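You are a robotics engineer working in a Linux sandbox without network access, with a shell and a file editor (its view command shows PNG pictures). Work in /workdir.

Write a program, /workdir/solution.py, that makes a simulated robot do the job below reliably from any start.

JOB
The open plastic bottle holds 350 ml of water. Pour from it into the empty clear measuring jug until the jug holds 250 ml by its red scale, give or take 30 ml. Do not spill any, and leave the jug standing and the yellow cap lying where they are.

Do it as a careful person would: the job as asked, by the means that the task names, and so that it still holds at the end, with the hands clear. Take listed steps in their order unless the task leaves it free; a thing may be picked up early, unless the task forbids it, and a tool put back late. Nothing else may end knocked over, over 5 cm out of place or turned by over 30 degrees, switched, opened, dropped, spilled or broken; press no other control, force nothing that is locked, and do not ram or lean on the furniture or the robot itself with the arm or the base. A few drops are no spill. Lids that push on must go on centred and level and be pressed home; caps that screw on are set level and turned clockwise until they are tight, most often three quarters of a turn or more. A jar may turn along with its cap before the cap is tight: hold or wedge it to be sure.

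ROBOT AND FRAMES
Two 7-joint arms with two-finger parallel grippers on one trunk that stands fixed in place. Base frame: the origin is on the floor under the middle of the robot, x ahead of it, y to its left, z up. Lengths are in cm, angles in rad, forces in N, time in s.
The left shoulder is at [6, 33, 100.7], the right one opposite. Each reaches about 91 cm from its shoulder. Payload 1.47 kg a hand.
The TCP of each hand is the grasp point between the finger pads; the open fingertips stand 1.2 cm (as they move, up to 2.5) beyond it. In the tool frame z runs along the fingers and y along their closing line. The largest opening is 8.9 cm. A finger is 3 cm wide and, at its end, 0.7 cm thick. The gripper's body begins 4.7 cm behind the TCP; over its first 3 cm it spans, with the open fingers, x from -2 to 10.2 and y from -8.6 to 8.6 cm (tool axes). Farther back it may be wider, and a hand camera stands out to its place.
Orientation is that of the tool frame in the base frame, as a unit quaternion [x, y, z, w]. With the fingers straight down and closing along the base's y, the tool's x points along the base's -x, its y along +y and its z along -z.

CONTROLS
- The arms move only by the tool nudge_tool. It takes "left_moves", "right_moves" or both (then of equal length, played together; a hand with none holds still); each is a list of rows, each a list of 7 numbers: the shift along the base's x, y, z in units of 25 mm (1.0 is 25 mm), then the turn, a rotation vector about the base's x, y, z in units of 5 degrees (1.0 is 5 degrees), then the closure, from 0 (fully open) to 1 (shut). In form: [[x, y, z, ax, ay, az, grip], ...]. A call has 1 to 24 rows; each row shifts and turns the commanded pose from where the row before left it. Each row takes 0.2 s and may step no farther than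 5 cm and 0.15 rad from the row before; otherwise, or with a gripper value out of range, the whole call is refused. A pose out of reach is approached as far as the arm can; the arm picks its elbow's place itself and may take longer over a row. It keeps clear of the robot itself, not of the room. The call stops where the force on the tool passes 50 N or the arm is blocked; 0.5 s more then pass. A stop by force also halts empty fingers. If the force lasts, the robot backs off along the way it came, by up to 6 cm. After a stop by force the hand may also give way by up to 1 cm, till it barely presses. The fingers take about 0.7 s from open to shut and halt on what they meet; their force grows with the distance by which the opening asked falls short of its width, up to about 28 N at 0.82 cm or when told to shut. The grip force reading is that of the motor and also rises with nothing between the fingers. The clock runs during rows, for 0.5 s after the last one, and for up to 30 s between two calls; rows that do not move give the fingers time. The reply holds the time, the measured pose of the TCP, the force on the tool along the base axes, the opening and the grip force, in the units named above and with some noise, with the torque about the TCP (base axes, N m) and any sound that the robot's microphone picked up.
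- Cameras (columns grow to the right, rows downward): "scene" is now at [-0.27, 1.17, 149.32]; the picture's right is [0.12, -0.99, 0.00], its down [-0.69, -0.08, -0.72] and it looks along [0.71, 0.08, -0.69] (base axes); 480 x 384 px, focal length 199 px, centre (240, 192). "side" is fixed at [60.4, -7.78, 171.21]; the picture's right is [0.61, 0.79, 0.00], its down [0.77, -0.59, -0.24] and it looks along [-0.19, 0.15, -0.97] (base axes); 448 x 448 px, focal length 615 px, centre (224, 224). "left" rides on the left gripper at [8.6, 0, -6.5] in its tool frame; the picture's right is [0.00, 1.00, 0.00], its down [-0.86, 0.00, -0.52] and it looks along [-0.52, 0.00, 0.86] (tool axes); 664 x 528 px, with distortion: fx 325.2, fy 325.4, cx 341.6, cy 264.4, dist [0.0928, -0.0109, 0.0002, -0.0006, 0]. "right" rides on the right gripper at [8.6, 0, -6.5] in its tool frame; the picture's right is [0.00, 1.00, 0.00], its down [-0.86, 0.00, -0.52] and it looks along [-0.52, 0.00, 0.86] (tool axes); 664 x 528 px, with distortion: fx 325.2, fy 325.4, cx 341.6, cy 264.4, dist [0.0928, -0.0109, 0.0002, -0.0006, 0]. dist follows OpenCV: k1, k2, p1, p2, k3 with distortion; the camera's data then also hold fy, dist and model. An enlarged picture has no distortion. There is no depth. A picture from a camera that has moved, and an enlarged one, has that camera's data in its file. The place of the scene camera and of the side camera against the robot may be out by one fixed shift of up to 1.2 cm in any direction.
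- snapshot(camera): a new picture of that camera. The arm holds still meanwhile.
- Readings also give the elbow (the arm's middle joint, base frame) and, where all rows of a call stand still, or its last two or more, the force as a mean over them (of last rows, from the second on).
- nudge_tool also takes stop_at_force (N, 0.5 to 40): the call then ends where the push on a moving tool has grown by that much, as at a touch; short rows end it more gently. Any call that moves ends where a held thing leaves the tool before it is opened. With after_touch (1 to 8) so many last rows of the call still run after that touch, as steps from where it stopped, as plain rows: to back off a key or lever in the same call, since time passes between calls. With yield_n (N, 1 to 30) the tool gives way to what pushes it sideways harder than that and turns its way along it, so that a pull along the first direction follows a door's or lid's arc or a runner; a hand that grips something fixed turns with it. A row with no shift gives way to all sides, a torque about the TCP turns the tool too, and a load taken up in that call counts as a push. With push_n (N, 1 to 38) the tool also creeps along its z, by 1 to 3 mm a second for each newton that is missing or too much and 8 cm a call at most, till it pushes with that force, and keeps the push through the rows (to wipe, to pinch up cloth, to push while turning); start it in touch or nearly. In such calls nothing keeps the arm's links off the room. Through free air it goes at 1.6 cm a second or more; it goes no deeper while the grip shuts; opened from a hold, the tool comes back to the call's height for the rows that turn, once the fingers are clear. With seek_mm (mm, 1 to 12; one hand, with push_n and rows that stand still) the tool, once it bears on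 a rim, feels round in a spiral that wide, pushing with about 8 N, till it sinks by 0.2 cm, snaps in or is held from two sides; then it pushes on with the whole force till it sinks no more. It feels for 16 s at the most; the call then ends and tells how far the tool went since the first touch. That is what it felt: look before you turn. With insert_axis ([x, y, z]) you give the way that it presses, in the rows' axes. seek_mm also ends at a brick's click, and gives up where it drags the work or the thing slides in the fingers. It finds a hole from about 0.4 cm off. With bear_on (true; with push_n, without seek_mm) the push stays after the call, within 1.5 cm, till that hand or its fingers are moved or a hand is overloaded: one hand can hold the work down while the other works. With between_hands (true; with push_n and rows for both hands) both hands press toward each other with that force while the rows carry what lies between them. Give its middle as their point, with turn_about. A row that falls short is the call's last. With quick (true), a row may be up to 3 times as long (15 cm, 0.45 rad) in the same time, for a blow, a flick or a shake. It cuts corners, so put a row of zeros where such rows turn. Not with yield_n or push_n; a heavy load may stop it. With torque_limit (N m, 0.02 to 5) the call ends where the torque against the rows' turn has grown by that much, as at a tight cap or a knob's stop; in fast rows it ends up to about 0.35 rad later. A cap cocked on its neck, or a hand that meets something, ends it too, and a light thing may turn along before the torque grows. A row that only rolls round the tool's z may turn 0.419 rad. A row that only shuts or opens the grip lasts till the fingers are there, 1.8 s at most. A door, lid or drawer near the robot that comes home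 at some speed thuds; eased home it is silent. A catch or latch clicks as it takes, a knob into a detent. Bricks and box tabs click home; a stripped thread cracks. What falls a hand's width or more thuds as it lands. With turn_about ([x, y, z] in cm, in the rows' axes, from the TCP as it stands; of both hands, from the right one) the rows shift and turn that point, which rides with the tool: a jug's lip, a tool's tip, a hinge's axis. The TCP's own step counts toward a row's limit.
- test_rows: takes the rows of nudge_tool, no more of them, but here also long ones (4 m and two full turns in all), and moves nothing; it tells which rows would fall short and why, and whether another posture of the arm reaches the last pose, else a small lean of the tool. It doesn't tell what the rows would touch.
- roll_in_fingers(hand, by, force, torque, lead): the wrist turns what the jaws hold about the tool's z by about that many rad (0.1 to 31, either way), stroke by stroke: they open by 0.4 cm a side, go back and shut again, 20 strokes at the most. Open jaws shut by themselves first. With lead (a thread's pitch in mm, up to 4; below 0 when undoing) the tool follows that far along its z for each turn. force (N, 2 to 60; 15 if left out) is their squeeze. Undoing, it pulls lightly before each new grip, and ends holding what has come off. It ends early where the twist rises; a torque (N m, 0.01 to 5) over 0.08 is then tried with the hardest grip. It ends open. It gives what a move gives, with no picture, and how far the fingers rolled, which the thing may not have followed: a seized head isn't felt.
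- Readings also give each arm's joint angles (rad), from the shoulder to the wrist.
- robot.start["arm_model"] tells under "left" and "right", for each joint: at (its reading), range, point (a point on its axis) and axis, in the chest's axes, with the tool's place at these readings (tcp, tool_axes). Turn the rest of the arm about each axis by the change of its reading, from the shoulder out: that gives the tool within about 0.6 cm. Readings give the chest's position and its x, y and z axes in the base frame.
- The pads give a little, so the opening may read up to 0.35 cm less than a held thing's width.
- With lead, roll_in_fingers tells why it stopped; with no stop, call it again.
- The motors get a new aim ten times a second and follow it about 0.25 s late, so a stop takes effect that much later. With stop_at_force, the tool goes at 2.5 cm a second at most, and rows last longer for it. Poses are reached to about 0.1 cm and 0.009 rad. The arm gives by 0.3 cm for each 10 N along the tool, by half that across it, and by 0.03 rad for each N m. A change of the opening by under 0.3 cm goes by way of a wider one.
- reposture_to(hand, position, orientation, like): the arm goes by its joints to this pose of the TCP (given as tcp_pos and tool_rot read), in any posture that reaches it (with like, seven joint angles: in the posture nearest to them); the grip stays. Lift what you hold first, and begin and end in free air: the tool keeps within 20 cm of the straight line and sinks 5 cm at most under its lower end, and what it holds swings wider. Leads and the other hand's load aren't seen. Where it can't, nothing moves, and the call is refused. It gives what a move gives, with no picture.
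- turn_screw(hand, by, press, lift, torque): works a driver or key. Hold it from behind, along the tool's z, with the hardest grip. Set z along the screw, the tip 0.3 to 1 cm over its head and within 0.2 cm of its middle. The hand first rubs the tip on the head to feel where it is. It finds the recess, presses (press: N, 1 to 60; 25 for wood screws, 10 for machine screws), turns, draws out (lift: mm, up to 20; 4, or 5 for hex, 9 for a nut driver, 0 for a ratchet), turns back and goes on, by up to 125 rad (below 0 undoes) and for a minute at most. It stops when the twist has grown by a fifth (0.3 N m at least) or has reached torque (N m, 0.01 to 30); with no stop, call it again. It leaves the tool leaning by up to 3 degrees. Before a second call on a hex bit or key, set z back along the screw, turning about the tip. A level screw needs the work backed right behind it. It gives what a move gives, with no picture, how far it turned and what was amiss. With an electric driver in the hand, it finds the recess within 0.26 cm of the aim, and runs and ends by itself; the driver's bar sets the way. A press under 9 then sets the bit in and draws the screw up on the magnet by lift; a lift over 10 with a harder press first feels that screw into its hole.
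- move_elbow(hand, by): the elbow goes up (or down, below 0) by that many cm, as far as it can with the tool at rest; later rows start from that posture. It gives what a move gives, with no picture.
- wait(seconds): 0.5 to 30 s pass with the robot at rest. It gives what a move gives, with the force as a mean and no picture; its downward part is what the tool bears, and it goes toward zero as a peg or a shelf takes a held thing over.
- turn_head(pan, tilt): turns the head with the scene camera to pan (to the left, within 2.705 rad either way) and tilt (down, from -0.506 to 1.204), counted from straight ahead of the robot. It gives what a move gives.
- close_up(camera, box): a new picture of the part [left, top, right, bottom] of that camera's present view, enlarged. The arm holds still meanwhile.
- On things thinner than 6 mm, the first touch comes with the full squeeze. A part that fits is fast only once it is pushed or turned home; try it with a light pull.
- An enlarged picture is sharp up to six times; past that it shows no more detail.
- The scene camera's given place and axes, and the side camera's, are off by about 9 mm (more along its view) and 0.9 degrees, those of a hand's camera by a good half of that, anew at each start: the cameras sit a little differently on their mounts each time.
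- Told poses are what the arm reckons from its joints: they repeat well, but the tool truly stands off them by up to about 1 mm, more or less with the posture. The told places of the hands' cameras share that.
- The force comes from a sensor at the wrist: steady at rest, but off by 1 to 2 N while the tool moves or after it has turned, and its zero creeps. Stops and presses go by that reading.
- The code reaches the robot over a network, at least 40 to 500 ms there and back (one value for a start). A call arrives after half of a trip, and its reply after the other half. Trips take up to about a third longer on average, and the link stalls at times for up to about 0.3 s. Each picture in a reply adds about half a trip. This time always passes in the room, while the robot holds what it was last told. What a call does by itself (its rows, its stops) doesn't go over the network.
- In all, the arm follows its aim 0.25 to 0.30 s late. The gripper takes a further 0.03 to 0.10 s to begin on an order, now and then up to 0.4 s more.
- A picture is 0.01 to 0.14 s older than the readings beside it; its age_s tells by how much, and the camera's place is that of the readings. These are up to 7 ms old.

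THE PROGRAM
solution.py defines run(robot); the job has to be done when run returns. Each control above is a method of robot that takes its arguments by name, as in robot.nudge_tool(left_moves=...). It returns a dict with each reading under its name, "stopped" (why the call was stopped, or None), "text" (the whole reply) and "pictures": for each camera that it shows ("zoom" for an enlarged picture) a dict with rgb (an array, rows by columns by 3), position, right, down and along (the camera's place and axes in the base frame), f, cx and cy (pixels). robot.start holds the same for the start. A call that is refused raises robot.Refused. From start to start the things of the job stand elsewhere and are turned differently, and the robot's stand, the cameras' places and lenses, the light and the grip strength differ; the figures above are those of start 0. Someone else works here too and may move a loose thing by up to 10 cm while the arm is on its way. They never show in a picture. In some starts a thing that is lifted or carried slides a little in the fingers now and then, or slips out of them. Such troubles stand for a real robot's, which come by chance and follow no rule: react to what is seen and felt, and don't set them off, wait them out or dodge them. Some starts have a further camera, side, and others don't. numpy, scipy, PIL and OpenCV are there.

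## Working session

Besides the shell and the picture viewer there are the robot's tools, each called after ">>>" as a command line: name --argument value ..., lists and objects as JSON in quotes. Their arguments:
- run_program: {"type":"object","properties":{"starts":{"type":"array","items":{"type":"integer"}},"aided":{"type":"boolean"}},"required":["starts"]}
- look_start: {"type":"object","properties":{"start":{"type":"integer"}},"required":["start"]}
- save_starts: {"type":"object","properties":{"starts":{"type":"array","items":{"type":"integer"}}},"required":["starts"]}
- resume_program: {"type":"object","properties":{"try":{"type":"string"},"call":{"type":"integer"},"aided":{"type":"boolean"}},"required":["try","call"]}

Start 0 reads:
time: 0.0
left_tcp_pos: [37.03, 12.82, 116.2]
left_tool_rot: [-0.001, 1.0, 0.0, 0.0]
left_wrist_force: [0.0, 0.0, 0.0]
left_wrist_torque: [0.0, 0.0, 0.0]
left_grip_width: 8.88
left_grip_force: 0.0
left_joint angles: [0.913, -0.328, -0.258, 1.796, -0.082, 1.662, -2.48]
left_elbow: [4.18, 37.49, 130.11]
right_tcp_pos: [35.85, -15.57, 118.13]
right_tool_rot: [0.0, 1.0, 0.001, 0.0]
right_wrist_force: [0.0, 0.0, 0.0]
right_wrist_torque: [0.0, 0.0, 0.0]
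right_grip_width: 8.88
right_grip_force: 0.0
right_joint angles: [1.077, -0.412, -0.386, 1.785, -0.152, 1.738, -2.447]
right_elbow: [4.3, -40.4, 129.5]
chest position: [0.02, 0.0, 100.69]
chest axes: [[1.0, 0.0002, 0.0], [-0.0002, 1.0, 0.0], [0.0, 0.0, 1.0]]
head pan, tilt: [0.119, 0.768]
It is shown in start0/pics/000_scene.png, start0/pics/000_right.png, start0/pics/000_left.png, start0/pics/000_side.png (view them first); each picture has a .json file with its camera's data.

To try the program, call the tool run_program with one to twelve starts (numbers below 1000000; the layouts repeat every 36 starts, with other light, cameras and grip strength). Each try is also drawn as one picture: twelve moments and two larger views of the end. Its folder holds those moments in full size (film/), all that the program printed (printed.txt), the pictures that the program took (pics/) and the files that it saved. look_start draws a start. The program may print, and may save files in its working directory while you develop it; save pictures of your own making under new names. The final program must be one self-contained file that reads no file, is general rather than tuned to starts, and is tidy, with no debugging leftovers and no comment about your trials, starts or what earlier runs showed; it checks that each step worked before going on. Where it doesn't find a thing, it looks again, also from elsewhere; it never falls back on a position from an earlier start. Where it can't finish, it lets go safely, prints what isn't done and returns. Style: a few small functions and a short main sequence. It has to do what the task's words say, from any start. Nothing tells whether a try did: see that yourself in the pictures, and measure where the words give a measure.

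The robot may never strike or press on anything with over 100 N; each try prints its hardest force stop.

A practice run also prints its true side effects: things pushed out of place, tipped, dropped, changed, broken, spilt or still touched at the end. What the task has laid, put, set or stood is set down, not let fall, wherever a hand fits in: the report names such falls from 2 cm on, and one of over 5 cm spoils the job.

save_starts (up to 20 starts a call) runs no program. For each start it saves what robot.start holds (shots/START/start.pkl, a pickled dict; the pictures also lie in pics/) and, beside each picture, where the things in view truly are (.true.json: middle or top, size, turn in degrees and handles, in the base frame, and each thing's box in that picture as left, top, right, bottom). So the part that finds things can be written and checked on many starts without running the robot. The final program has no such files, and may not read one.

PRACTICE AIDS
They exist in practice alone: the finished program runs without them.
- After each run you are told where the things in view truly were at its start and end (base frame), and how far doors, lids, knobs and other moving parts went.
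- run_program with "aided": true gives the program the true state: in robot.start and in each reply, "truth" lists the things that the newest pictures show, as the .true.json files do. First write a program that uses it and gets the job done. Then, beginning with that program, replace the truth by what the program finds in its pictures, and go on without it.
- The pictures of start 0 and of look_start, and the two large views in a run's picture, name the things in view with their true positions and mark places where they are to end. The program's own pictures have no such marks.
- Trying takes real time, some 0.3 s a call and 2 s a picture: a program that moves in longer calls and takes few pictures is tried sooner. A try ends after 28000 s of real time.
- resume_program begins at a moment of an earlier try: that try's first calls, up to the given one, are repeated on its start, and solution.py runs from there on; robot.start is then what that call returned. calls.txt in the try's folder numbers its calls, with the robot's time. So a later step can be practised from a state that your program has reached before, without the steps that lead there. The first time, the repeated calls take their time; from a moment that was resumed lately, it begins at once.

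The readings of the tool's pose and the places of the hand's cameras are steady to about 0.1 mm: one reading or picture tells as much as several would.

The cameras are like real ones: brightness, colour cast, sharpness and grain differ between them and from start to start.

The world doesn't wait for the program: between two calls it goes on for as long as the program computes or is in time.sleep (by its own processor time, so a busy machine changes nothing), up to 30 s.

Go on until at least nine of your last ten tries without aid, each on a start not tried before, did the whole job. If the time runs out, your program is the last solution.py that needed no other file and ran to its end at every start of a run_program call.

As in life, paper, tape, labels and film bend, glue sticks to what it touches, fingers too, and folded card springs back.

```bash
cd /workdir; ls -laR . | head -60; for f in start0/pics/*.json; do echo $f; cat $f; echo; done; nproc; free -g; python3 -V
```

```text
.:
total 16
drwxr-xr-x  4 agent agent 4096 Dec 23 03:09 .
drwxr-xr-x 22 root  root  4096 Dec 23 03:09 ..
drwxr-xr-x  2 agent agent 4096 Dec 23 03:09 pics
drwxr-xr-x  3 agent agent 4096 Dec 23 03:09 start0

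./pics:
total 8
drwxr-xr-x 2 agent agent 4096 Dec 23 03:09 .
drwxr-xr-x 4 agent agent 4096 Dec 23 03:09 ..

./start0:
total 12
drwxr-xr-x 3 agent agent 4096 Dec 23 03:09 .
drwxr-xr-x 4 agent agent 4096 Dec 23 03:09 ..
drwxr-xr-x 2 agent agent 4096 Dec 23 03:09 pics

./start0/pics:
total 1340
drwxr-xr-x 2 agent agent   4096 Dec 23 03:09 .
drwxr-xr-x 3 agent agent   4096 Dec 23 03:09 ..
-rw-r--r-- 1 agent agent    271 Jan  1  1970 000_left.json
-rw-r--r-- 1 agent agent 449485 Jan  1  1970 000_left.png
-rw-r--r-- 1 agent agent    272 Jan  1  1970 000_right.json
-rw-r--r-- 1 agent agent 360796 Jan  1  1970 000_right.png
-rw-r--r-- 1 agent agent    189 Jan  1  1970 000_scene.json
-rw-r--r-- 1 agent agent 248811 Jan  1  1970 000_scene.png
-rw-r--r-- 1 agent agent    193 Jan  1  1970 000_side.json
-rw-r--r-- 1 agent agent 279745 Jan  1  1970 000_side.png
start0/pics/000_left.json
{"position": [28.38, 12.62, 122.7], "right": [0.0002, 1.0, 0.0004], "down": [0.8568, -0.0003, 0.5158], "along": [0.5158, 0.0003, -0.8568], "f": 325.2, "cx": 341.6, "cy": 264.4, "fy": 325.4, "dist": [0.0928, -0.0109, 0.0002, -0.0006, 0], "model": "radial", "age_s": 0.031}
start0/pics/000_right.json
{"position": [27.26, -15.52, 124.7], "right": [0.0011, 1.0, 0.0016], "down": [0.8565, -0.0017, 0.5161], "along": [0.5161, 0.0008, -0.8565], "f": 325.2, "cx": 341.6, "cy": 264.4, "fy": 325.4, "dist": [0.0928, -0.0109, 0.0002, -0.0006, 0], "model": "radial", "age_s": 0.025}
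start0/pics/000_scene.json
{"position": [-0.27, 1.17, 149.32], "right": [0.118, -0.993, 0.0], "down": [-0.6901, -0.082, -0.719], "along": [0.714, 0.0848, -0.695], "f": 198.7, "cx": 240.0, "cy": 192.0, "age_s": 0.029}
start0/pics/000_side.json
{"position": [60.4, -7.78, 171.21], "right": [0.6137, 0.7896, 0.0], "down": [0.7655, -0.595, -0.2447], "along": [-0.1932, 0.1502, -0.9696], "f": 615.4, "cx": 224.0, "cy": 224.0, "age_s": 0.018}
2
               total        used        free      shared  buff/cache   available
Mem:               3           0           3           0           0           3
Swap:              0           0           0
Python 3.13.15
```

View /workdir/start0/pics/000_scene.png

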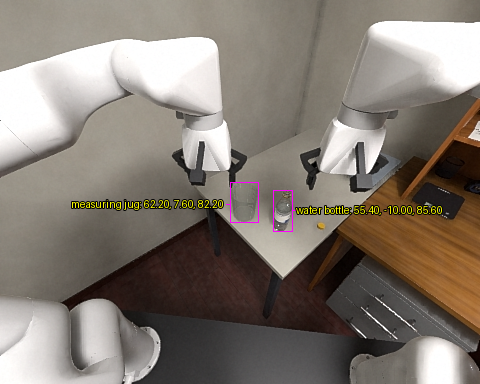

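View /workdir/start0/pics/000_right.png

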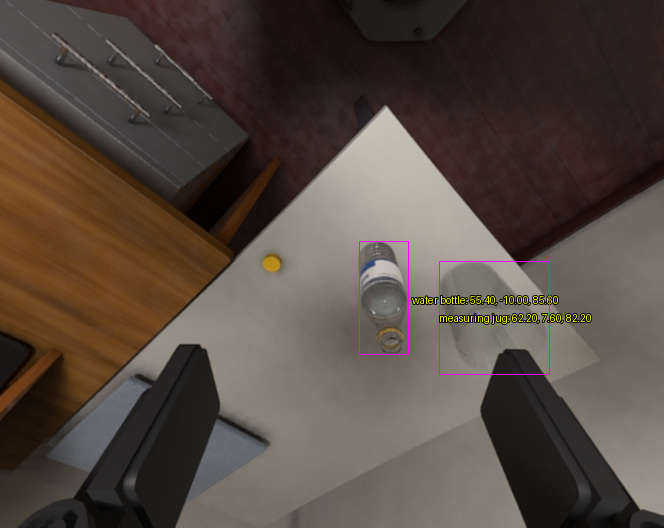

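View /workdir/start0/pics/000_left.png

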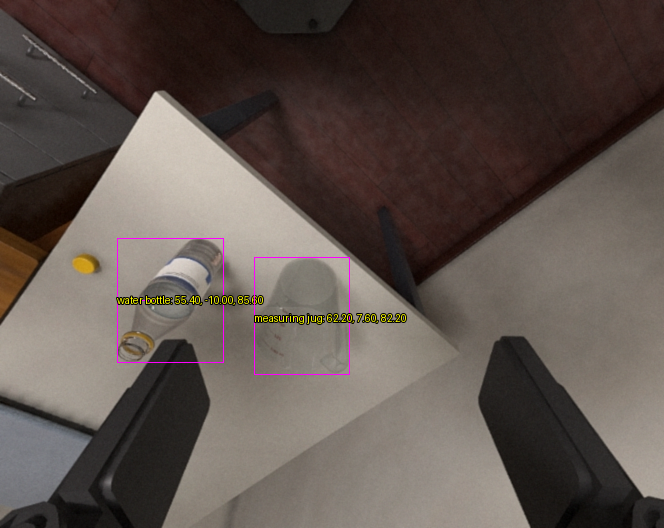

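View /workdir/start0/pics/000_side.png

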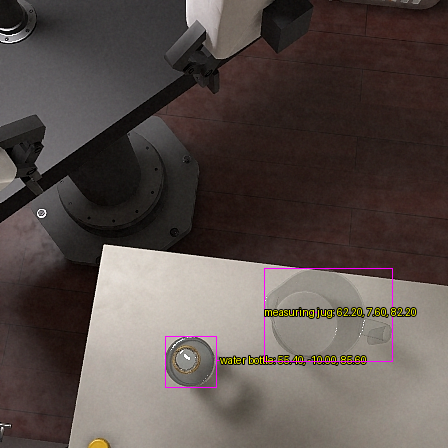

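>>> save_starts --starts '[0,1,2,3,4,5,6,7,8,9,10,11,12,13,14,15,16,17,18,19]'

```text
shots/0: start.pkl, pics/000_scene.true.json, pics/000_right.true.json, pics/000_left.true.json, pics/000_side.true.json
shots/1: start.pkl, pics/000_scene.true.json, pics/000_right.true.json, pics/000_left.true.json, pics/000_side.true.json
shots/2: start.pkl, pics/000_scene.true.json, pics/000_right.true.json, pics/000_left.true.json, pics/000_side.true.json
shots/3: start.pkl, pics/000_scene.true.json, pics/000_right.true.json, pics/000_left.true.json, pics/000_side.true.json
shots/4: start.pkl, pics/000_scene.true.json, pics/000_right.true.json, pics/000_left.true.json, pics/000_side.true.json
shots/5: start.pkl, pics/000_scene.true.json, pics/000_right.true.json, pics/000_left.true.json, pics/000_side.true.json
shots/6: start.pkl, pics/000_scene.true.json, pics/000_right.true.json, pics/000_left.true.json, pics/000_side.true.json
shots/7: start.pkl, pics/000_scene.true.json, pics/000_right.true.json, pics/000_left.true.json, pics/000_side.true.json
shots/8: start.pkl, pics/000_scene.true.json, pics/000_right.true.json, pics/000_left.true.json, pics/000_side.true.json
shots/9: start.pkl, pics/000_scene.true.json, pics/000_right.true.json, pics/000_left.true.json, pics/000_side.true.json
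shots/10: start.pkl, pics/000_scene.true.json, pics/000_right.true.json, pics/000_left.true.json, pics/000_side.true.json
shots/11: start.pkl, pics/000_scene.true.json, pics/000_right.true.json, pics/000_left.true.json, pics/000_side.true.json
shots/12: start.pkl, pics/000_scene.true.json, pics/000_right.true.json, pics/000_left.true.json, pics/000_side.true.json
shots/13: start.pkl, pics/000_scene.true.json, pics/000_right.true.json, pics/000_left.true.json, pics/000_side.true.json
shots/14: start.pkl, pics/000_scene.true.json, pics/000_right.true.json, pics/000_left.true.json, pics/000_side.true.json
shots/15: start.pkl, pics/000_scene.true.json, pics/000_right.true.json, pics/000_left.true.json, pics/000_side.true.json
shots/16: start.pkl, pics/000_scene.true.json, pics/000_right.true.json, pics/000_left.true.json, pics/000_side.true.json
shots/17: start.pkl, pics/000_scene.true.json, pics/000_right.true.json, pics/000_left.true.json, pics/000_side.true.json
shots/18: start.pkl, pics/000_scene.true.json, pics/000_right.true.json, pics/000_left.true.json, pics/000_side.true.json
shots/19: start.pkl, pics/000_scene.true.json, pics/000_right.true.json, pics/000_left.true.json, pics/000_side.true.json
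```

```bash
cd /workdir; ls shots/0 shots/0/pics; cat shots/0/pics/*.true.json; python3 -c "
import pickle
d=pickle.load(open('shots/0/start.pkl','rb'))
for k,v in d.items():
    if k=='pictures':
        for c,p in v.items(): print(c,{a:(b if a!='rgb' else (b.shape,b.dtype)) for a,b in p.items()})
    else: print(k,repr(v))
"; pip list 2>/dev/null; which gcc g++ cc
```

```text
shots/0:
pics
start.pkl

shots/0/pics:
000_left.json
000_left.png
000_left.true.json
000_right.json
000_right.png
000_right.true.json
000_scene.json
000_scene.png
000_scene.true.json
000_side.json
000_side.png
000_side.true.json
{"time_s": 0.0, "things": [{"name": "water bottle", "centre": [55.4, -10.0, 85.6], "size": [6.4, 6.4, 21.3], "yaw": -2.0, "tilt": 0, "foot_top_z": [75.0, 96.3], "box": [117, 238, 223, 362]}, {"name": "measuring jug", "centre": [62.2, 7.6, 82.2], "size": [17.3, 12.0, 14.5], "yaw": 38.0, "tilt": 0, "foot_top_z": [75.0, 89.5], "handles": [[68.5, 12.5, 83.0]], "box": [254, 257, 349, 374]}]}{"time_s": 0.0, "things": [{"name": "water bottle", "centre": [55.4, -10.0, 85.6], "size": [6.4, 6.4, 21.3], "yaw": -2.0, "tilt": 0, "foot_top_z": [75.0, 96.3], "box": [359, 241, 408, 354]}, {"name": "measuring jug", "centre": [62.2, 7.6, 82.2], "size": [17.3, 12.0, 14.5], "yaw": 38.0, "tilt": 0, "foot_top_z": [75.0, 89.5], "handles": [[68.5, 12.5, 83.0]], "box": [439, 261, 549, 374]}]}{"time_s": 0.0, "things": [{"name": "water bottle", "centre": [55.4, -10.0, 85.6], "size": [6.4, 6.4, 21.3], "yaw": -2.0, "tilt": 0, "foot_top_z": [75.0, 96.3], "box": [273, 190, 292, 231]}, {"name": "measuring jug", "centre": [62.2, 7.6, 82.2], "size": [17.3, 12.0, 14.5], "yaw": 38.0, "tilt": 0, "foot_top_z": [75.0, 89.5], "handles": [[68.5, 12.5, 83.0]], "box": [230, 182, 258, 222]}]}{"time_s": 0.0, "things":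 [{"name": "water bottle", "centre": [55.4, -10.0, 85.6], "size": [6.4, 6.4, 21.3], "yaw": -2.0, "tilt": 0, "foot_top_z": [75.0, 96.3], "box": [165, 336, 216, 387]}, {"name": "measuring jug", "centre": [62.2, 7.6, 82.2], "size": [17.3, 12.0, 14.5], "yaw": 38.0, "tilt": 0, "foot_top_z": [75.0, 89.5], "handles": [[68.5, 12.5, 83.0]], "box": [264, 268, 392, 361]}]}stopped None
text 'time: 0.0\nleft_tcp_pos: [37.03, 12.82, 116.2]\nleft_tool_rot: [-0.001, 1.0, 0.0, 0.0]\nleft_wrist_force: [0.0, 0.0, 0.0]\nleft_wrist_torque: [0.0, 0.0, 0.0]\nleft_grip_width: 8.88\nleft_grip_force: 0.0\nleft_joint angles: [0.913, -0.328, -0.258, 1.796, -0.082, 1.662, -2.48]\nleft_elbow: [4.18, 37.49, 130.11]\nright_tcp_pos: [35.85, -15.57, 118.13]\nright_tool_rot: [0.0, 1.0, 0.001, 0.0]\nright_wrist_force: [0.0, 0.0, 0.0]\nright_wrist_torque: [0.0, 0.0, 0.0]\nright_grip_width: 8.88\nright_grip_force: 0.0\nright_joint angles: [1.077, -0.412, -0.386, 1.785, -0.152, 1.738, -2.447]\nright_elbow: [4.3, -40.4, 129.5]\nchest position: [0.02, 0.0, 100.69]\nchest axes: [[1.0, 0.0002, 0.0], [-0.0002, 1.0, 0.0], [0.0, 0.0, 1.0]]\nhead pan, tilt: [0.119, 0.768]'
time 0.0
left_tcp_pos [37.03, 12.82, 116.2]
left_tool_rot [-0.001, 1.0, 0.0, 0.0]
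left_wrist_force [0.0, 0.0, 0.0]
left_wrist_torque [0.0, 0.0, 0.0]
left_grip_width 8.88
left_grip_force 0.0
left_joint angles [0.913, -0.328, -0.258, 1.796, -0.082, 1.662, -2.48]
left_elbow [4.18, 37.49, 130.11]
right_tcp_pos [35.85, -15.57, 118.13]
right_tool_rot [0.0, 1.0, 0.001, 0.0]
right_wrist_force [0.0, 0.0, 0.0]
right_wrist_torque [0.0, 0.0, 0.0]
right_grip_width 8.88
right_grip_force 0.0
right_joint angles [1.077, -0.412, -0.386, 1.785, -0.152, 1.738, -2.447]
right_elbow [4.3, -40.4, 129.5]
chest position [0.02, 0.0, 100.69]
chest axes [[1.0, 0.0002, 0.0], [-0.0002, 1.0, 0.0], [0.0, 0.0, 1.0]]
head pan, tilt [0.119, 0.768]
scene {'position': array([ -0.27,   1.17, 149.32]), 'right': array([ 0.118, -0.993,  0.   ]), 'down': array([-0.6901, -0.082 , -0.719 ]), 'along': array([ 0.714 ,  0.0848, -0.695 ]), 'f': 198.7, 'cx': 240.0, 'cy': 192.0, 'age_s': 0.029, 'rgb': ((384, 480, 3), dtype('uint8'))}
right {'position': array([ 27.26, -15.52, 124.7 ]), 'right': array([0.0011, 1.    , 0.0016]), 'down': array([ 0.8565, -0.0017,  0.5161]), 'along': array([ 5.161e-01,  8.000e-04, -8.565e-01]), 'f': 325.2, 'cx': 341.6, 'cy': 264.4, 'fy': 325.4, 'dist': array([ 0.0928, -0.0109,  0.0002, -0.0006,  0.    ]), 'model': 'radial', 'age_s': 0.025, 'rgb': ((528, 664, 3), dtype('uint8'))}
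left {'position': array([ 28.38,  12.62, 122.7 ]), 'right': array([2.e-04, 1.e+00, 4.e-04]), 'down': array([ 8.568e-01, -3.000e-04,  5.158e-01]), 'along': array([ 5.158e-01,  3.000e-04, -8.568e-01]), 'f': 325.2, 'cx': 341.6, 'cy': 264.4, 'fy': 325.4, 'dist': array([ 0.0928, -0.0109,  0.0002, -0.0006,  0.    ]), 'model': 'radial', 'age_s': 0.031, 'rgb': ((528, 664, 3), dtype('uint8'))}
side {'position': array([ 60.4 ,  -7.78, 171.21]), 'right': array([0.6137, 0.7896, 0.    ]), 'down': array([ 0.7655, -0.595 , -0.2447]), 'along': array([-0.1932,  0.1502, -0.9696]), 'f': 615.4, 'cx': 224.0, 'cy': 224.0, 'age_s': 0.018, 'rgb': ((448, 448, 3), dtype('uint8'))}
arm_model {'left': {'at': [0.91333, -0.32742, -0.25848, 1.79664, -0.08273, 1.66243, -2.48011], 'range': [[-3.05433, 3.05433], [-2.02458, 2.05949], [-3.05433, 3.05433], [-0.05236, 3.15905], [-3.05433, 3.05433], [-1.65806, 3.10669], [-3.05433, 3.05433]], 'point': [[6.0, 33.0, 0.0], [6.0, 33.0, 0.0], [0.24, 40.46, 27.74], [4.24, 37.47, 29.38], [31.01, 17.48, 40.18], [31.01, 17.48, 40.18], [37.01, 12.82, 30.48]], 'axis': [[0.0, 0.0, -1.0], [0.7916, 0.6111, 0.0], [0.1965, -0.2545, -0.9469], [0.6174, 0.7823, -0.0822], [-0.7864, 0.611, -0.091], [0.6136, 0.7896, 0.0001], [0.0003, -0.0004, 1.0]], 'slides': [False, False, False, False, False, False, False], 'tcp': [37.01, 12.83, 15.5], 'tool_axes': [[-1.0, -0.0009, 0.0003], [-0.0009, 1.0, 0.0004], [-0.0003, 0.0004, -1.0]]}, 'right': {'at': [1.07634, -0.4126, -0.38589, 1.7853, -0.15237, 1.73905, -2.44748], 'range': [[-3.05433, 3.05433], [-2.02458, 2.05949], [-3.05433, 3.05433], [-0.05236, 3.15905], [-3.05433, 3.05433], [-1.65806, 3.10669], [-3.05433, 3.05433]], 'point': [[6.0, -33.0, 0.0], [6.0, -33.0, 0.0], [0.42, -43.34, 26.84], [4.28, -40.36, 28.79], [30.0, -20.5, 42.1], [30.0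, -20.5, 42.1], [35.84, -15.62, 32.4]], 'axis': [[0.0, 0.0, 1.0], [-0.8802, 0.4746, 0.0], [-0.1903, -0.353, 0.9161], [-0.6518, 0.7432, 0.1509], [0.7578, 0.6305, 0.168], [-0.6398, 0.7686, 0.0013], [-0.0004, 0.0014, -1.0]], 'slides': [False, False, False, False, False, False, False], 'tcp': [35.83, -15.6, 17.42], 'tool_axes': [[-1.0, 0.0, 0.0004], [0.0, 1.0, 0.0014], [-0.0004, 0.0014, -1.0]]}}which: no gcc in (/usr/local/sbin:/usr/local/bin:/usr/sbin:/usr/bin:/sbin:/bin)
which: no g++ in (/usr/local/sbin:/usr/local/bin:/usr/sbin:/usr/bin:/sbin:/bin)
which: no cc in (/usr/local/sbin:/usr/local/bin:/usr/sbin:/usr/bin:/sbin:/bin)
```

>>> save_starts --starts '[20,21,22,23,24,25,26,27,28,29,30,31,32,33,34,35]'

```text
shots/20: start.pkl, pics/000_scene.true.json, pics/000_right.true.json, pics/000_left.true.json, pics/000_side.true.json
shots/21: start.pkl, pics/000_scene.true.json, pics/000_right.true.json, pics/000_left.true.json, pics/000_side.true.json
shots/22: start.pkl, pics/000_scene.true.json, pics/000_right.true.json, pics/000_left.true.json, pics/000_side.true.json
shots/23: start.pkl, pics/000_scene.true.json, pics/000_right.true.json, pics/000_left.true.json, pics/000_side.true.json
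shots/24: start.pkl, pics/000_scene.true.json, pics/000_right.true.json, pics/000_left.true.json, pics/000_side.true.json
shots/25: start.pkl, pics/000_scene.true.json, pics/000_right.true.json, pics/000_left.true.json, pics/000_side.true.json
shots/26: start.pkl, pics/000_scene.true.json, pics/000_right.true.json, pics/000_left.true.json, pics/000_side.true.json
shots/27: start.pkl, pics/000_scene.true.json, pics/000_right.true.json, pics/000_left.true.json, pics/000_side.true.json
shots/28: start.pkl, pics/000_scene.true.json, pics/000_right.true.json, pics/000_left.true.json, pics/000_side.true.json
shots/29: start.pkl, pics/000_scene.true.json, pics/000_right.true.json, pics/000_left.true.json, pics/000_side.true.json
shots/30: start.pkl, pics/000_scene.true.json, pics/000_right.true.json, pics/000_left.true.json, pics/000_side.true.json
shots/31: start.pkl, pics/000_scene.true.json, pics/000_right.true.json, pics/000_left.true.json, pics/000_side.true.json
shots/32: start.pkl, pics/000_scene.true.json, pics/000_right.true.json, pics/000_left.true.json, pics/000_side.true.json
shots/33: start.pkl, pics/000_scene.true.json, pics/000_right.true.json, pics/000_left.true.json, pics/000_side.true.json
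shots/34: start.pkl, pics/000_scene.true.json, pics/000_right.true.json, pics/000_left.true.json, pics/000_side.true.json
shots/35: start.pkl, pics/000_scene.true.json, pics/000_right.true.json, pics/000_left.true.json, pics/000_side.true.json
```

```bash
cd /workdir; mkdir -p dev; cat > dev/common.py <<'E'
import pickle, json, glob, numpy as np, cv2
def load(s):
    d=pickle.load(open(f'/workdir/shots/{s}/start.pkl','rb'))
    t={}
    for f in glob.glob(f'/workdir/shots/{s}/pics/*.true.json'):
        for x in json.load(open(f))['things']: t[x['name']]=x
    return d,t
def sheet(ims,cols,path,w=None):
    if w: ims=[cv2.resize(i,(w,int(i.shape[0]*w/i.shape[1])),interpolation=cv2.INTER_AREA if w<i.shape[1] else cv2.INTER_CUBIC) for i in ims]
    H=max(i.shape[0] for i in ims);W=max(i.shape[1] for i in ims)
    rows=(len(ims)+cols-1)//cols
    o=np.zeros((rows*H,cols*W,3),np.uint8)
    for k,i in enumerate(ims):
        if i.ndim==2: i=np.dstack([i]*3)
        o[k//cols*H:k//cols*H+i.shape[0],k%cols*W:k%cols*W+i.shape[1]]=i
    cv2.imwrite(path,o[:,:,::-1])
E
cd dev; python3 -c "
from common import *
import scipy; print(np.__version__,cv2.__version__,scipy.__version__)
S=[];R=[];L=[]
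for s in range(36):
    d,t=load(s)
    b=t.get('water bottle');j=t.get('measuring jug')
    print(s,b['centre'][:2],b['size'],b['foot_top_z'],'|',j['centre'][:2],j['size'],j['yaw'],j['handles'],[k for k in t if k not in('water bottle','measuring jug')],d['chest position'],d['left_tcp_pos'],d['right_tcp_pos'],d['head pan, tilt'],'side' in d['pictures'], round(np.hypot(*(np.array(b['centre'])-j['centre'])[:2]),1))
    for A,c in((S,'scene'),(R,'right'),(L,'left')):
        im=d['pictures'][c]['rgb'].copy();cv2.putText(im,str(s),(5,30),0,1,(255,255,0),2);A.append(im)
for k in range(3):
    sheet(S[k*12:k*12+12],4,f'/tmp/S{k}.png');sheet(R[k*12:k*12+12],4,f'/tmp/R{k}.png',480);sheet(L[k*12:k*12+12],4,f'/tmp/L{k}.png',480)
"
```

```text
2.3.5 4.12.0 1.16.1
0 [55.4, -10.0] [6.4, 6.4, 21.3] [75.0, 96.3] | [62.2, 7.6] [17.3, 12.0, 14.5] 38.0 [[68.5, 12.5, 83.0]] [] [0.02, 0.0, 100.69] [37.03, 12.82, 116.2] [35.85, -15.57, 118.13] [0.119, 0.768] True 18.9
1 [43.7, 3.4] [6.4, 6.4, 21.3] [75.0, 96.3] | [75.2, 25.6] [17.3, 12.0, 14.5] -28.0 [[82.3, 21.8, 83.0]] [] [-0.0, -0.01, 100.7] [29.73, 25.42, 119.5] [38.22, -8.51, 119.41] [0.456, 0.778] True 38.5
2 [39.0, -5.7] [6.4, 6.4, 21.3] [75.0, 96.3] | [78.4, 13.9] [17.3, 12.0, 14.5] -118.0 [[74.7, 6.8, 83.0]] ['lid'] [-0.01, -0.0, 100.71] [35.92, 15.62, 113.5] [37.47, -11.25, 113.3] [0.009, 0.841] True 44.0
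3 [90.0, -8.7] [6.4, 6.4, 21.3] [75.0, 96.3] | [70.5, 15.3] [17.3, 12.0, 14.5] 153.0 [[63.3, 19.0, 83.0]] [] [0.0, 0.01, 100.71] [34.24, 19.11, 123.06] [36.04, -15.3, 121.38] [0.274, 0.649] True 30.9
4 [54.6, -6.4] [6.4, 6.4, 21.3] [75.0, 96.3] | [72.9, 9.8] [17.3, 12.0, 14.5] -18.0 [[80.5, 7.3, 83.0]] [] [-0.0, -0.01, 100.69] [33.84, 19.78, 115.16] [36.79, -13.41, 122.66] [0.162, 0.653] True 24.4
5 [46.5, -16.3] [6.4, 6.4, 21.3] [75.0, 96.3] | [77.9, 8.3] [17.3, 12.0, 14.5] 158.0 [[70.4, 11.2, 83.0]] [] [-0.01, 0.0, 100.69] [36.78, 13.55, 119.53] [34.25, -18.99, 122.09] [-0.112, 0.719] True 39.9
6 [73.7, -19.5] [6.4, 6.4, 21.3] [75.0, 96.3] | [87.0, -8.2] [17.3, 12.0, 14.5] -41.0 [[93.1, -13.5, 83.0]] [] [0.0, -0.02, 100.7] [37.94, 9.64, 113.69] [31.41, -23.33, 122.82] [-0.41, 0.518] True 17.5
7 [38.2, -11.0] [6.4, 6.4, 21.3] [75.0, 96.3] | [62.3, 9.5] [17.3, 12.0, 14.5] 170.0 [[54.3, 10.9, 83.0]] [] [0.02, 0.0, 100.69] [36.13, 15.08, 117.48] [35.31, -16.82, 120.24] [-0.051, 0.789] True 31.6
8 [55.9, 0.9] [6.4, 6.4, 21.3] [75.0, 96.3] | [73.4, 21.1] [17.3, 12.0, 14.5] 129.0 [[68.3, 27.4, 83.0]] [] [0.01, -0.02, 100.68] [32.17, 22.37, 115.97] [38.46, -7.25, 117.88] [0.211, 0.756] True 26.7
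9 [63.6, -20.8] [6.4, 6.4, 21.3] [75.0, 96.3] | [71.2, 27.5] [17.3, 12.0, 14.5] 42.0 [[77.1, 32.9, 83.0]] ['lid'] [-0.01, -0.01, 100.7] [35.77, 15.85, 117.59] [36.56, -14.09, 115.35] [0.197, 0.873] True 48.9
10 [64.5, 6.8] [6.4, 6.4, 21.3] [75.0, 96.3] | [80.0, -18.7] [17.3, 12.0, 14.5] 37.0 [[86.4, -13.8, 83.0]] [] [0.01, -0.01, 100.7] [46.75, 64.72, 113.71] [34.79, -17.91, 117.38] [0.091, 0.852] True 29.8
11 [89.0, -8.7] [6.4, 6.4, 21.3] [75.0, 96.3] | [84.4, 11.9] [17.3, 12.0, 14.5] -82.0 [[85.5, 3.9, 83.0]] [] [0.0, 0.01, 100.67] [35.46, 16.79, 114.94] [37.28, -11.88, 120.23] [-0.12, 0.735] True 21.1
12 [63.2, -12.9] [6.4, 6.4, 21.3] [75.0, 96.3] | [80.6, 7.9] [17.3, 12.0, 14.5] 142.0 [[74.3, 12.8, 83.0]] ['lid'] [0.0, -0.0, 100.71] [37.12, 12.52, 121.02] [36.35, -14.46, 116.37] [-0.311, 0.74] True 27.1
13 [50.3, -16.8] [6.4, 6.4, 21.3] [75.0, 96.3] | [75.6, 22.1] [17.3, 12.0, 14.5] -26.0 [[82.8, 18.7, 83.0]] [] [0.0, -0.02, 100.7] [35.45, 16.65, 118.44] [36.44, -14.15, 120.52] [0.0, 0.817] True 46.4
14 [63.3, 4.9] [6.4, 6.4, 21.3] [75.0, 96.3] | [89.6, 13.3] [17.3, 12.0, 14.5] -90.0 [[89.6, 5.2, 83.0]] [] [0.01, 0.01, 100.7] [33.1, 21.0, 122.42] [37.79, -10.12, 121.08] [-0.079, 0.728] True 27.6
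15 [48.4, 6.4] [6.4, 6.4, 21.3] [75.0, 96.3] | [82.5, -9.3] [17.3, 12.0, 14.5] -7.0 [[90.5, -10.3, 83.0]] [] [-0.0, 0.01, 100.7] [36.17, 15.07, 117.38] [36.61, -13.87, 122.41] [-0.243, 0.834] True 37.5
16 [50.4, -9.8] [6.4, 6.4, 21.3] [75.0, 96.3] | [83.5, -11.8] [17.3, 12.0, 14.5] 15.0 [[91.3, -9.7, 83.0]] [] [0.0, 0.0, 100.71] [38.62, 6.4, 119.42] [31.95, -22.53, 121.74] [-0.105, 0.66] True 33.2
17 [58.3, -0.5] [6.4, 6.4, 21.3] [75.0, 96.3] | [85.4, 6.5] [17.3, 12.0, 14.5] 81.0 [[86.7, 14.4, 83.0]] [] [-0.01, 0.02, 100.7] [36.58, 13.86, 121.47] [35.25, -16.85, 113.45] [-0.082, 0.791] True 28.0
18 [42.6, -4.7] [6.4, 6.4, 21.3] [75.0, 96.3] | [74.0, 7.1] [17.3, 12.0, 14.5] 92.0 [[73.7, 15.1, 83.0]] ['lid'] [0.0, 0.01, 100.72] [36.56, 14.03, 113.91] [36.41, -14.35, 113.85] [0.239, 0.745] True 33.5
19 [71.3, -4.0] [6.4, 6.4, 21.3] [75.0, 96.3] | [85.2, 5.1] [17.3, 12.0, 14.5] 109.0 [[82.5, 12.6, 83.0]] [] [0.0, -0.01, 100.69] [36.22, 14.96, 122.13] [36.92, -13.11, 121.47] [0.237, 0.737] True 16.6
20 [51.7, -10.7] [6.4, 6.4, 21.3] [75.0, 96.3] | [62.9, -0.9] [17.3, 12.0, 14.5] 125.0 [[58.4, 5.7, 83.0]] [] [0.01, 0.0, 100.69] [38.03, 9.31, 118.76] [34.48, -18.51, 118.34] [-0.215, 0.869] True 14.9
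21 [69.9, -34.7] [6.4, 6.4, 21.3] [75.0, 96.3] | [88.2, -3.6] [17.3, 12.0, 14.5] 58.0 [[92.5, 3.2, 83.0]] [] [0.0, -0.01, 100.68] [38.89, 4.37, 120.05] [29.34, -25.9, 121.29] [-0.162, 0.894] True 36.1
22 [50.3, -15.8] [6.4, 6.4, 21.3] [75.0, 96.3] | [80.3, 2.7] [17.3, 12.0, 14.5] 51.0 [[85.3, 8.9, 83.0]] [] [-0.0, 0.03, 100.69] [37.2, 12.26, 122.01] [32.71, -21.53, 123.37] [-0.272, 0.775] True 35.2
23 [58.2, 10.5] [6.4, 6.4, 21.3] [75.0, 96.3] | [87.2, -1.6] [17.3, 12.0, 14.5] 72.0 [[89.7, 6.0, 83.0]] [] [-0.0, -0.0, 100.71] [35.09, 17.42, 120.55] [37.63, -10.96, 113.42] [0.33, 0.88] True 31.4
24 [38.3, -4.9] [6.4, 6.4, 21.3] [75.0, 96.3] | [84.0, 5.7] [17.3, 12.0, 14.5] -74.0 [[86.2, -2.0, 83.0]] [] [0.01, 0.01, 100.7] [36.63, 13.82, 116.66] [35.82, -15.84, 122.35] [-0.009, 0.824] True 46.9
25 [54.9, -8.5] [6.4, 6.4, 21.3] [75.0, 96.3] | [76.1, -4.7] [17.3, 12.0, 14.5] -104.0 [[74.1, -12.5, 83.0]] ['lid'] [0.01, -0.0, 100.7] [36.92, 13.09, 116.56] [35.89, -15.7, 112.78] [0.166, 0.7] True 21.5
26 [50.8, -10.0] [6.4, 6.4, 21.3] [75.0, 96.3] | [91.9, 15.1] [17.3, 12.0, 14.5] 20.0 [[99.4, 17.8, 83.0]] [] [-0.01, -0.01, 100.71] [34.13, 19.14, 116.35] [36.49, -14.15, 114.42] [-0.106, 0.887] True 48.2
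27 [55.2, -20.6] [6.4, 6.4, 21.3] [75.0, 96.3] | [77.9, 3.1] [17.3, 12.0, 14.5] -144.0 [[71.4, -1.6, 83.0]] [] [-0.01, -0.01, 100.68] [37.74, 10.52, 119.67] [35.61, -16.17, 115.95] [-0.257, 0.618] True 32.8
28 [64.4, -2.5] [6.4, 6.4, 21.3] [75.0, 96.3] | [90.3, 12.9] [17.3, 12.0, 14.5] 49.0 [[95.6, 18.9, 83.0]] ['lid'] [0.01, 0.03, 100.7] [36.37, 14.48, 122.02] [35.98, -15.48, 112.77] [-0.194, 0.796] True 30.1
29 [58.1, 0.6] [6.4, 6.4, 21.3] [75.0, 96.3] | [75.3, 12.3] [17.3, 12.0, 14.5] -103.0 [[73.4, 4.4, 83.0]] [] [0.01, -0.0, 100.68] [27.37, 16.64, 122.62] [38.18, -8.4, 121.32] [0.185, 0.735] True 20.8
30 [35.5, -14.8] [6.4, 6.4, 21.3] [75.0, 96.3] | [88.6, 3.1] [17.3, 12.0, 14.5] -85.0 [[89.3, -4.9, 83.0]] [] [0.0, 0.0, 100.71] [36.29, 14.65, 114.18] [36.05, -15.37, 121.3] [-0.162, 0.709] True 56.0
31 [71.0, -2.8] [6.4, 6.4, 21.3] [75.0, 96.3] | [78.7, 20.0] [17.3, 12.0, 14.5] -43.0 [[84.6, 14.5, 83.0]] [] [0.0, -0.01, 100.7] [32.76, 21.48, 113.27] [37.6, -10.81, 116.38] [-0.223, 0.552] True 24.1
32 [63.6, -22.1] [6.4, 6.4, 21.3] [75.0, 96.3] | [81.9, 15.4] [17.3, 12.0, 14.5] -52.0 [[86.9, 9.1, 83.0]] [] [0.02, 0.01, 100.71] [36.92, 12.97, 120.9] [36.12, -15.03, 122.7] [-0.201, 0.623] True 41.7
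33 [71.5, -27.5] [6.4, 6.4, 21.3] [75.0, 96.3] | [86.0, -3.9] [17.3, 12.0, 14.5] -133.0 [[80.5, -9.7, 83.0]] [] [-0.0, 0.02, 100.71] [38.54, 6.61, 117.32] [33.53, -20.2, 121.94] [0.075, 0.803] True 27.7
34 [50.9, -1.1] [6.4, 6.4, 21.3] [75.0, 96.3] | [90.2, 9.8] [17.3, 12.0, 14.5] 48.0 [[95.6, 15.8, 83.0]] ['lid'] [-0.01, 0.0, 100.7] [36.29, 14.66, 116.22] [37.71, -10.51, 114.56] [-0.124, 0.695] True 40.8
35 [56.6, -12.0] [6.4, 6.4, 21.3] [75.0, 96.3] | [85.2, 19.2] [17.3, 12.0, 14.5] -87.0 [[85.6, 11.2, 83.0]] [] [0.01, -0.02, 100.69] [35.67, 16.1, 120.71] [35.78, -15.83, 118.9] [-0.201, 0.71] True 42.3
```

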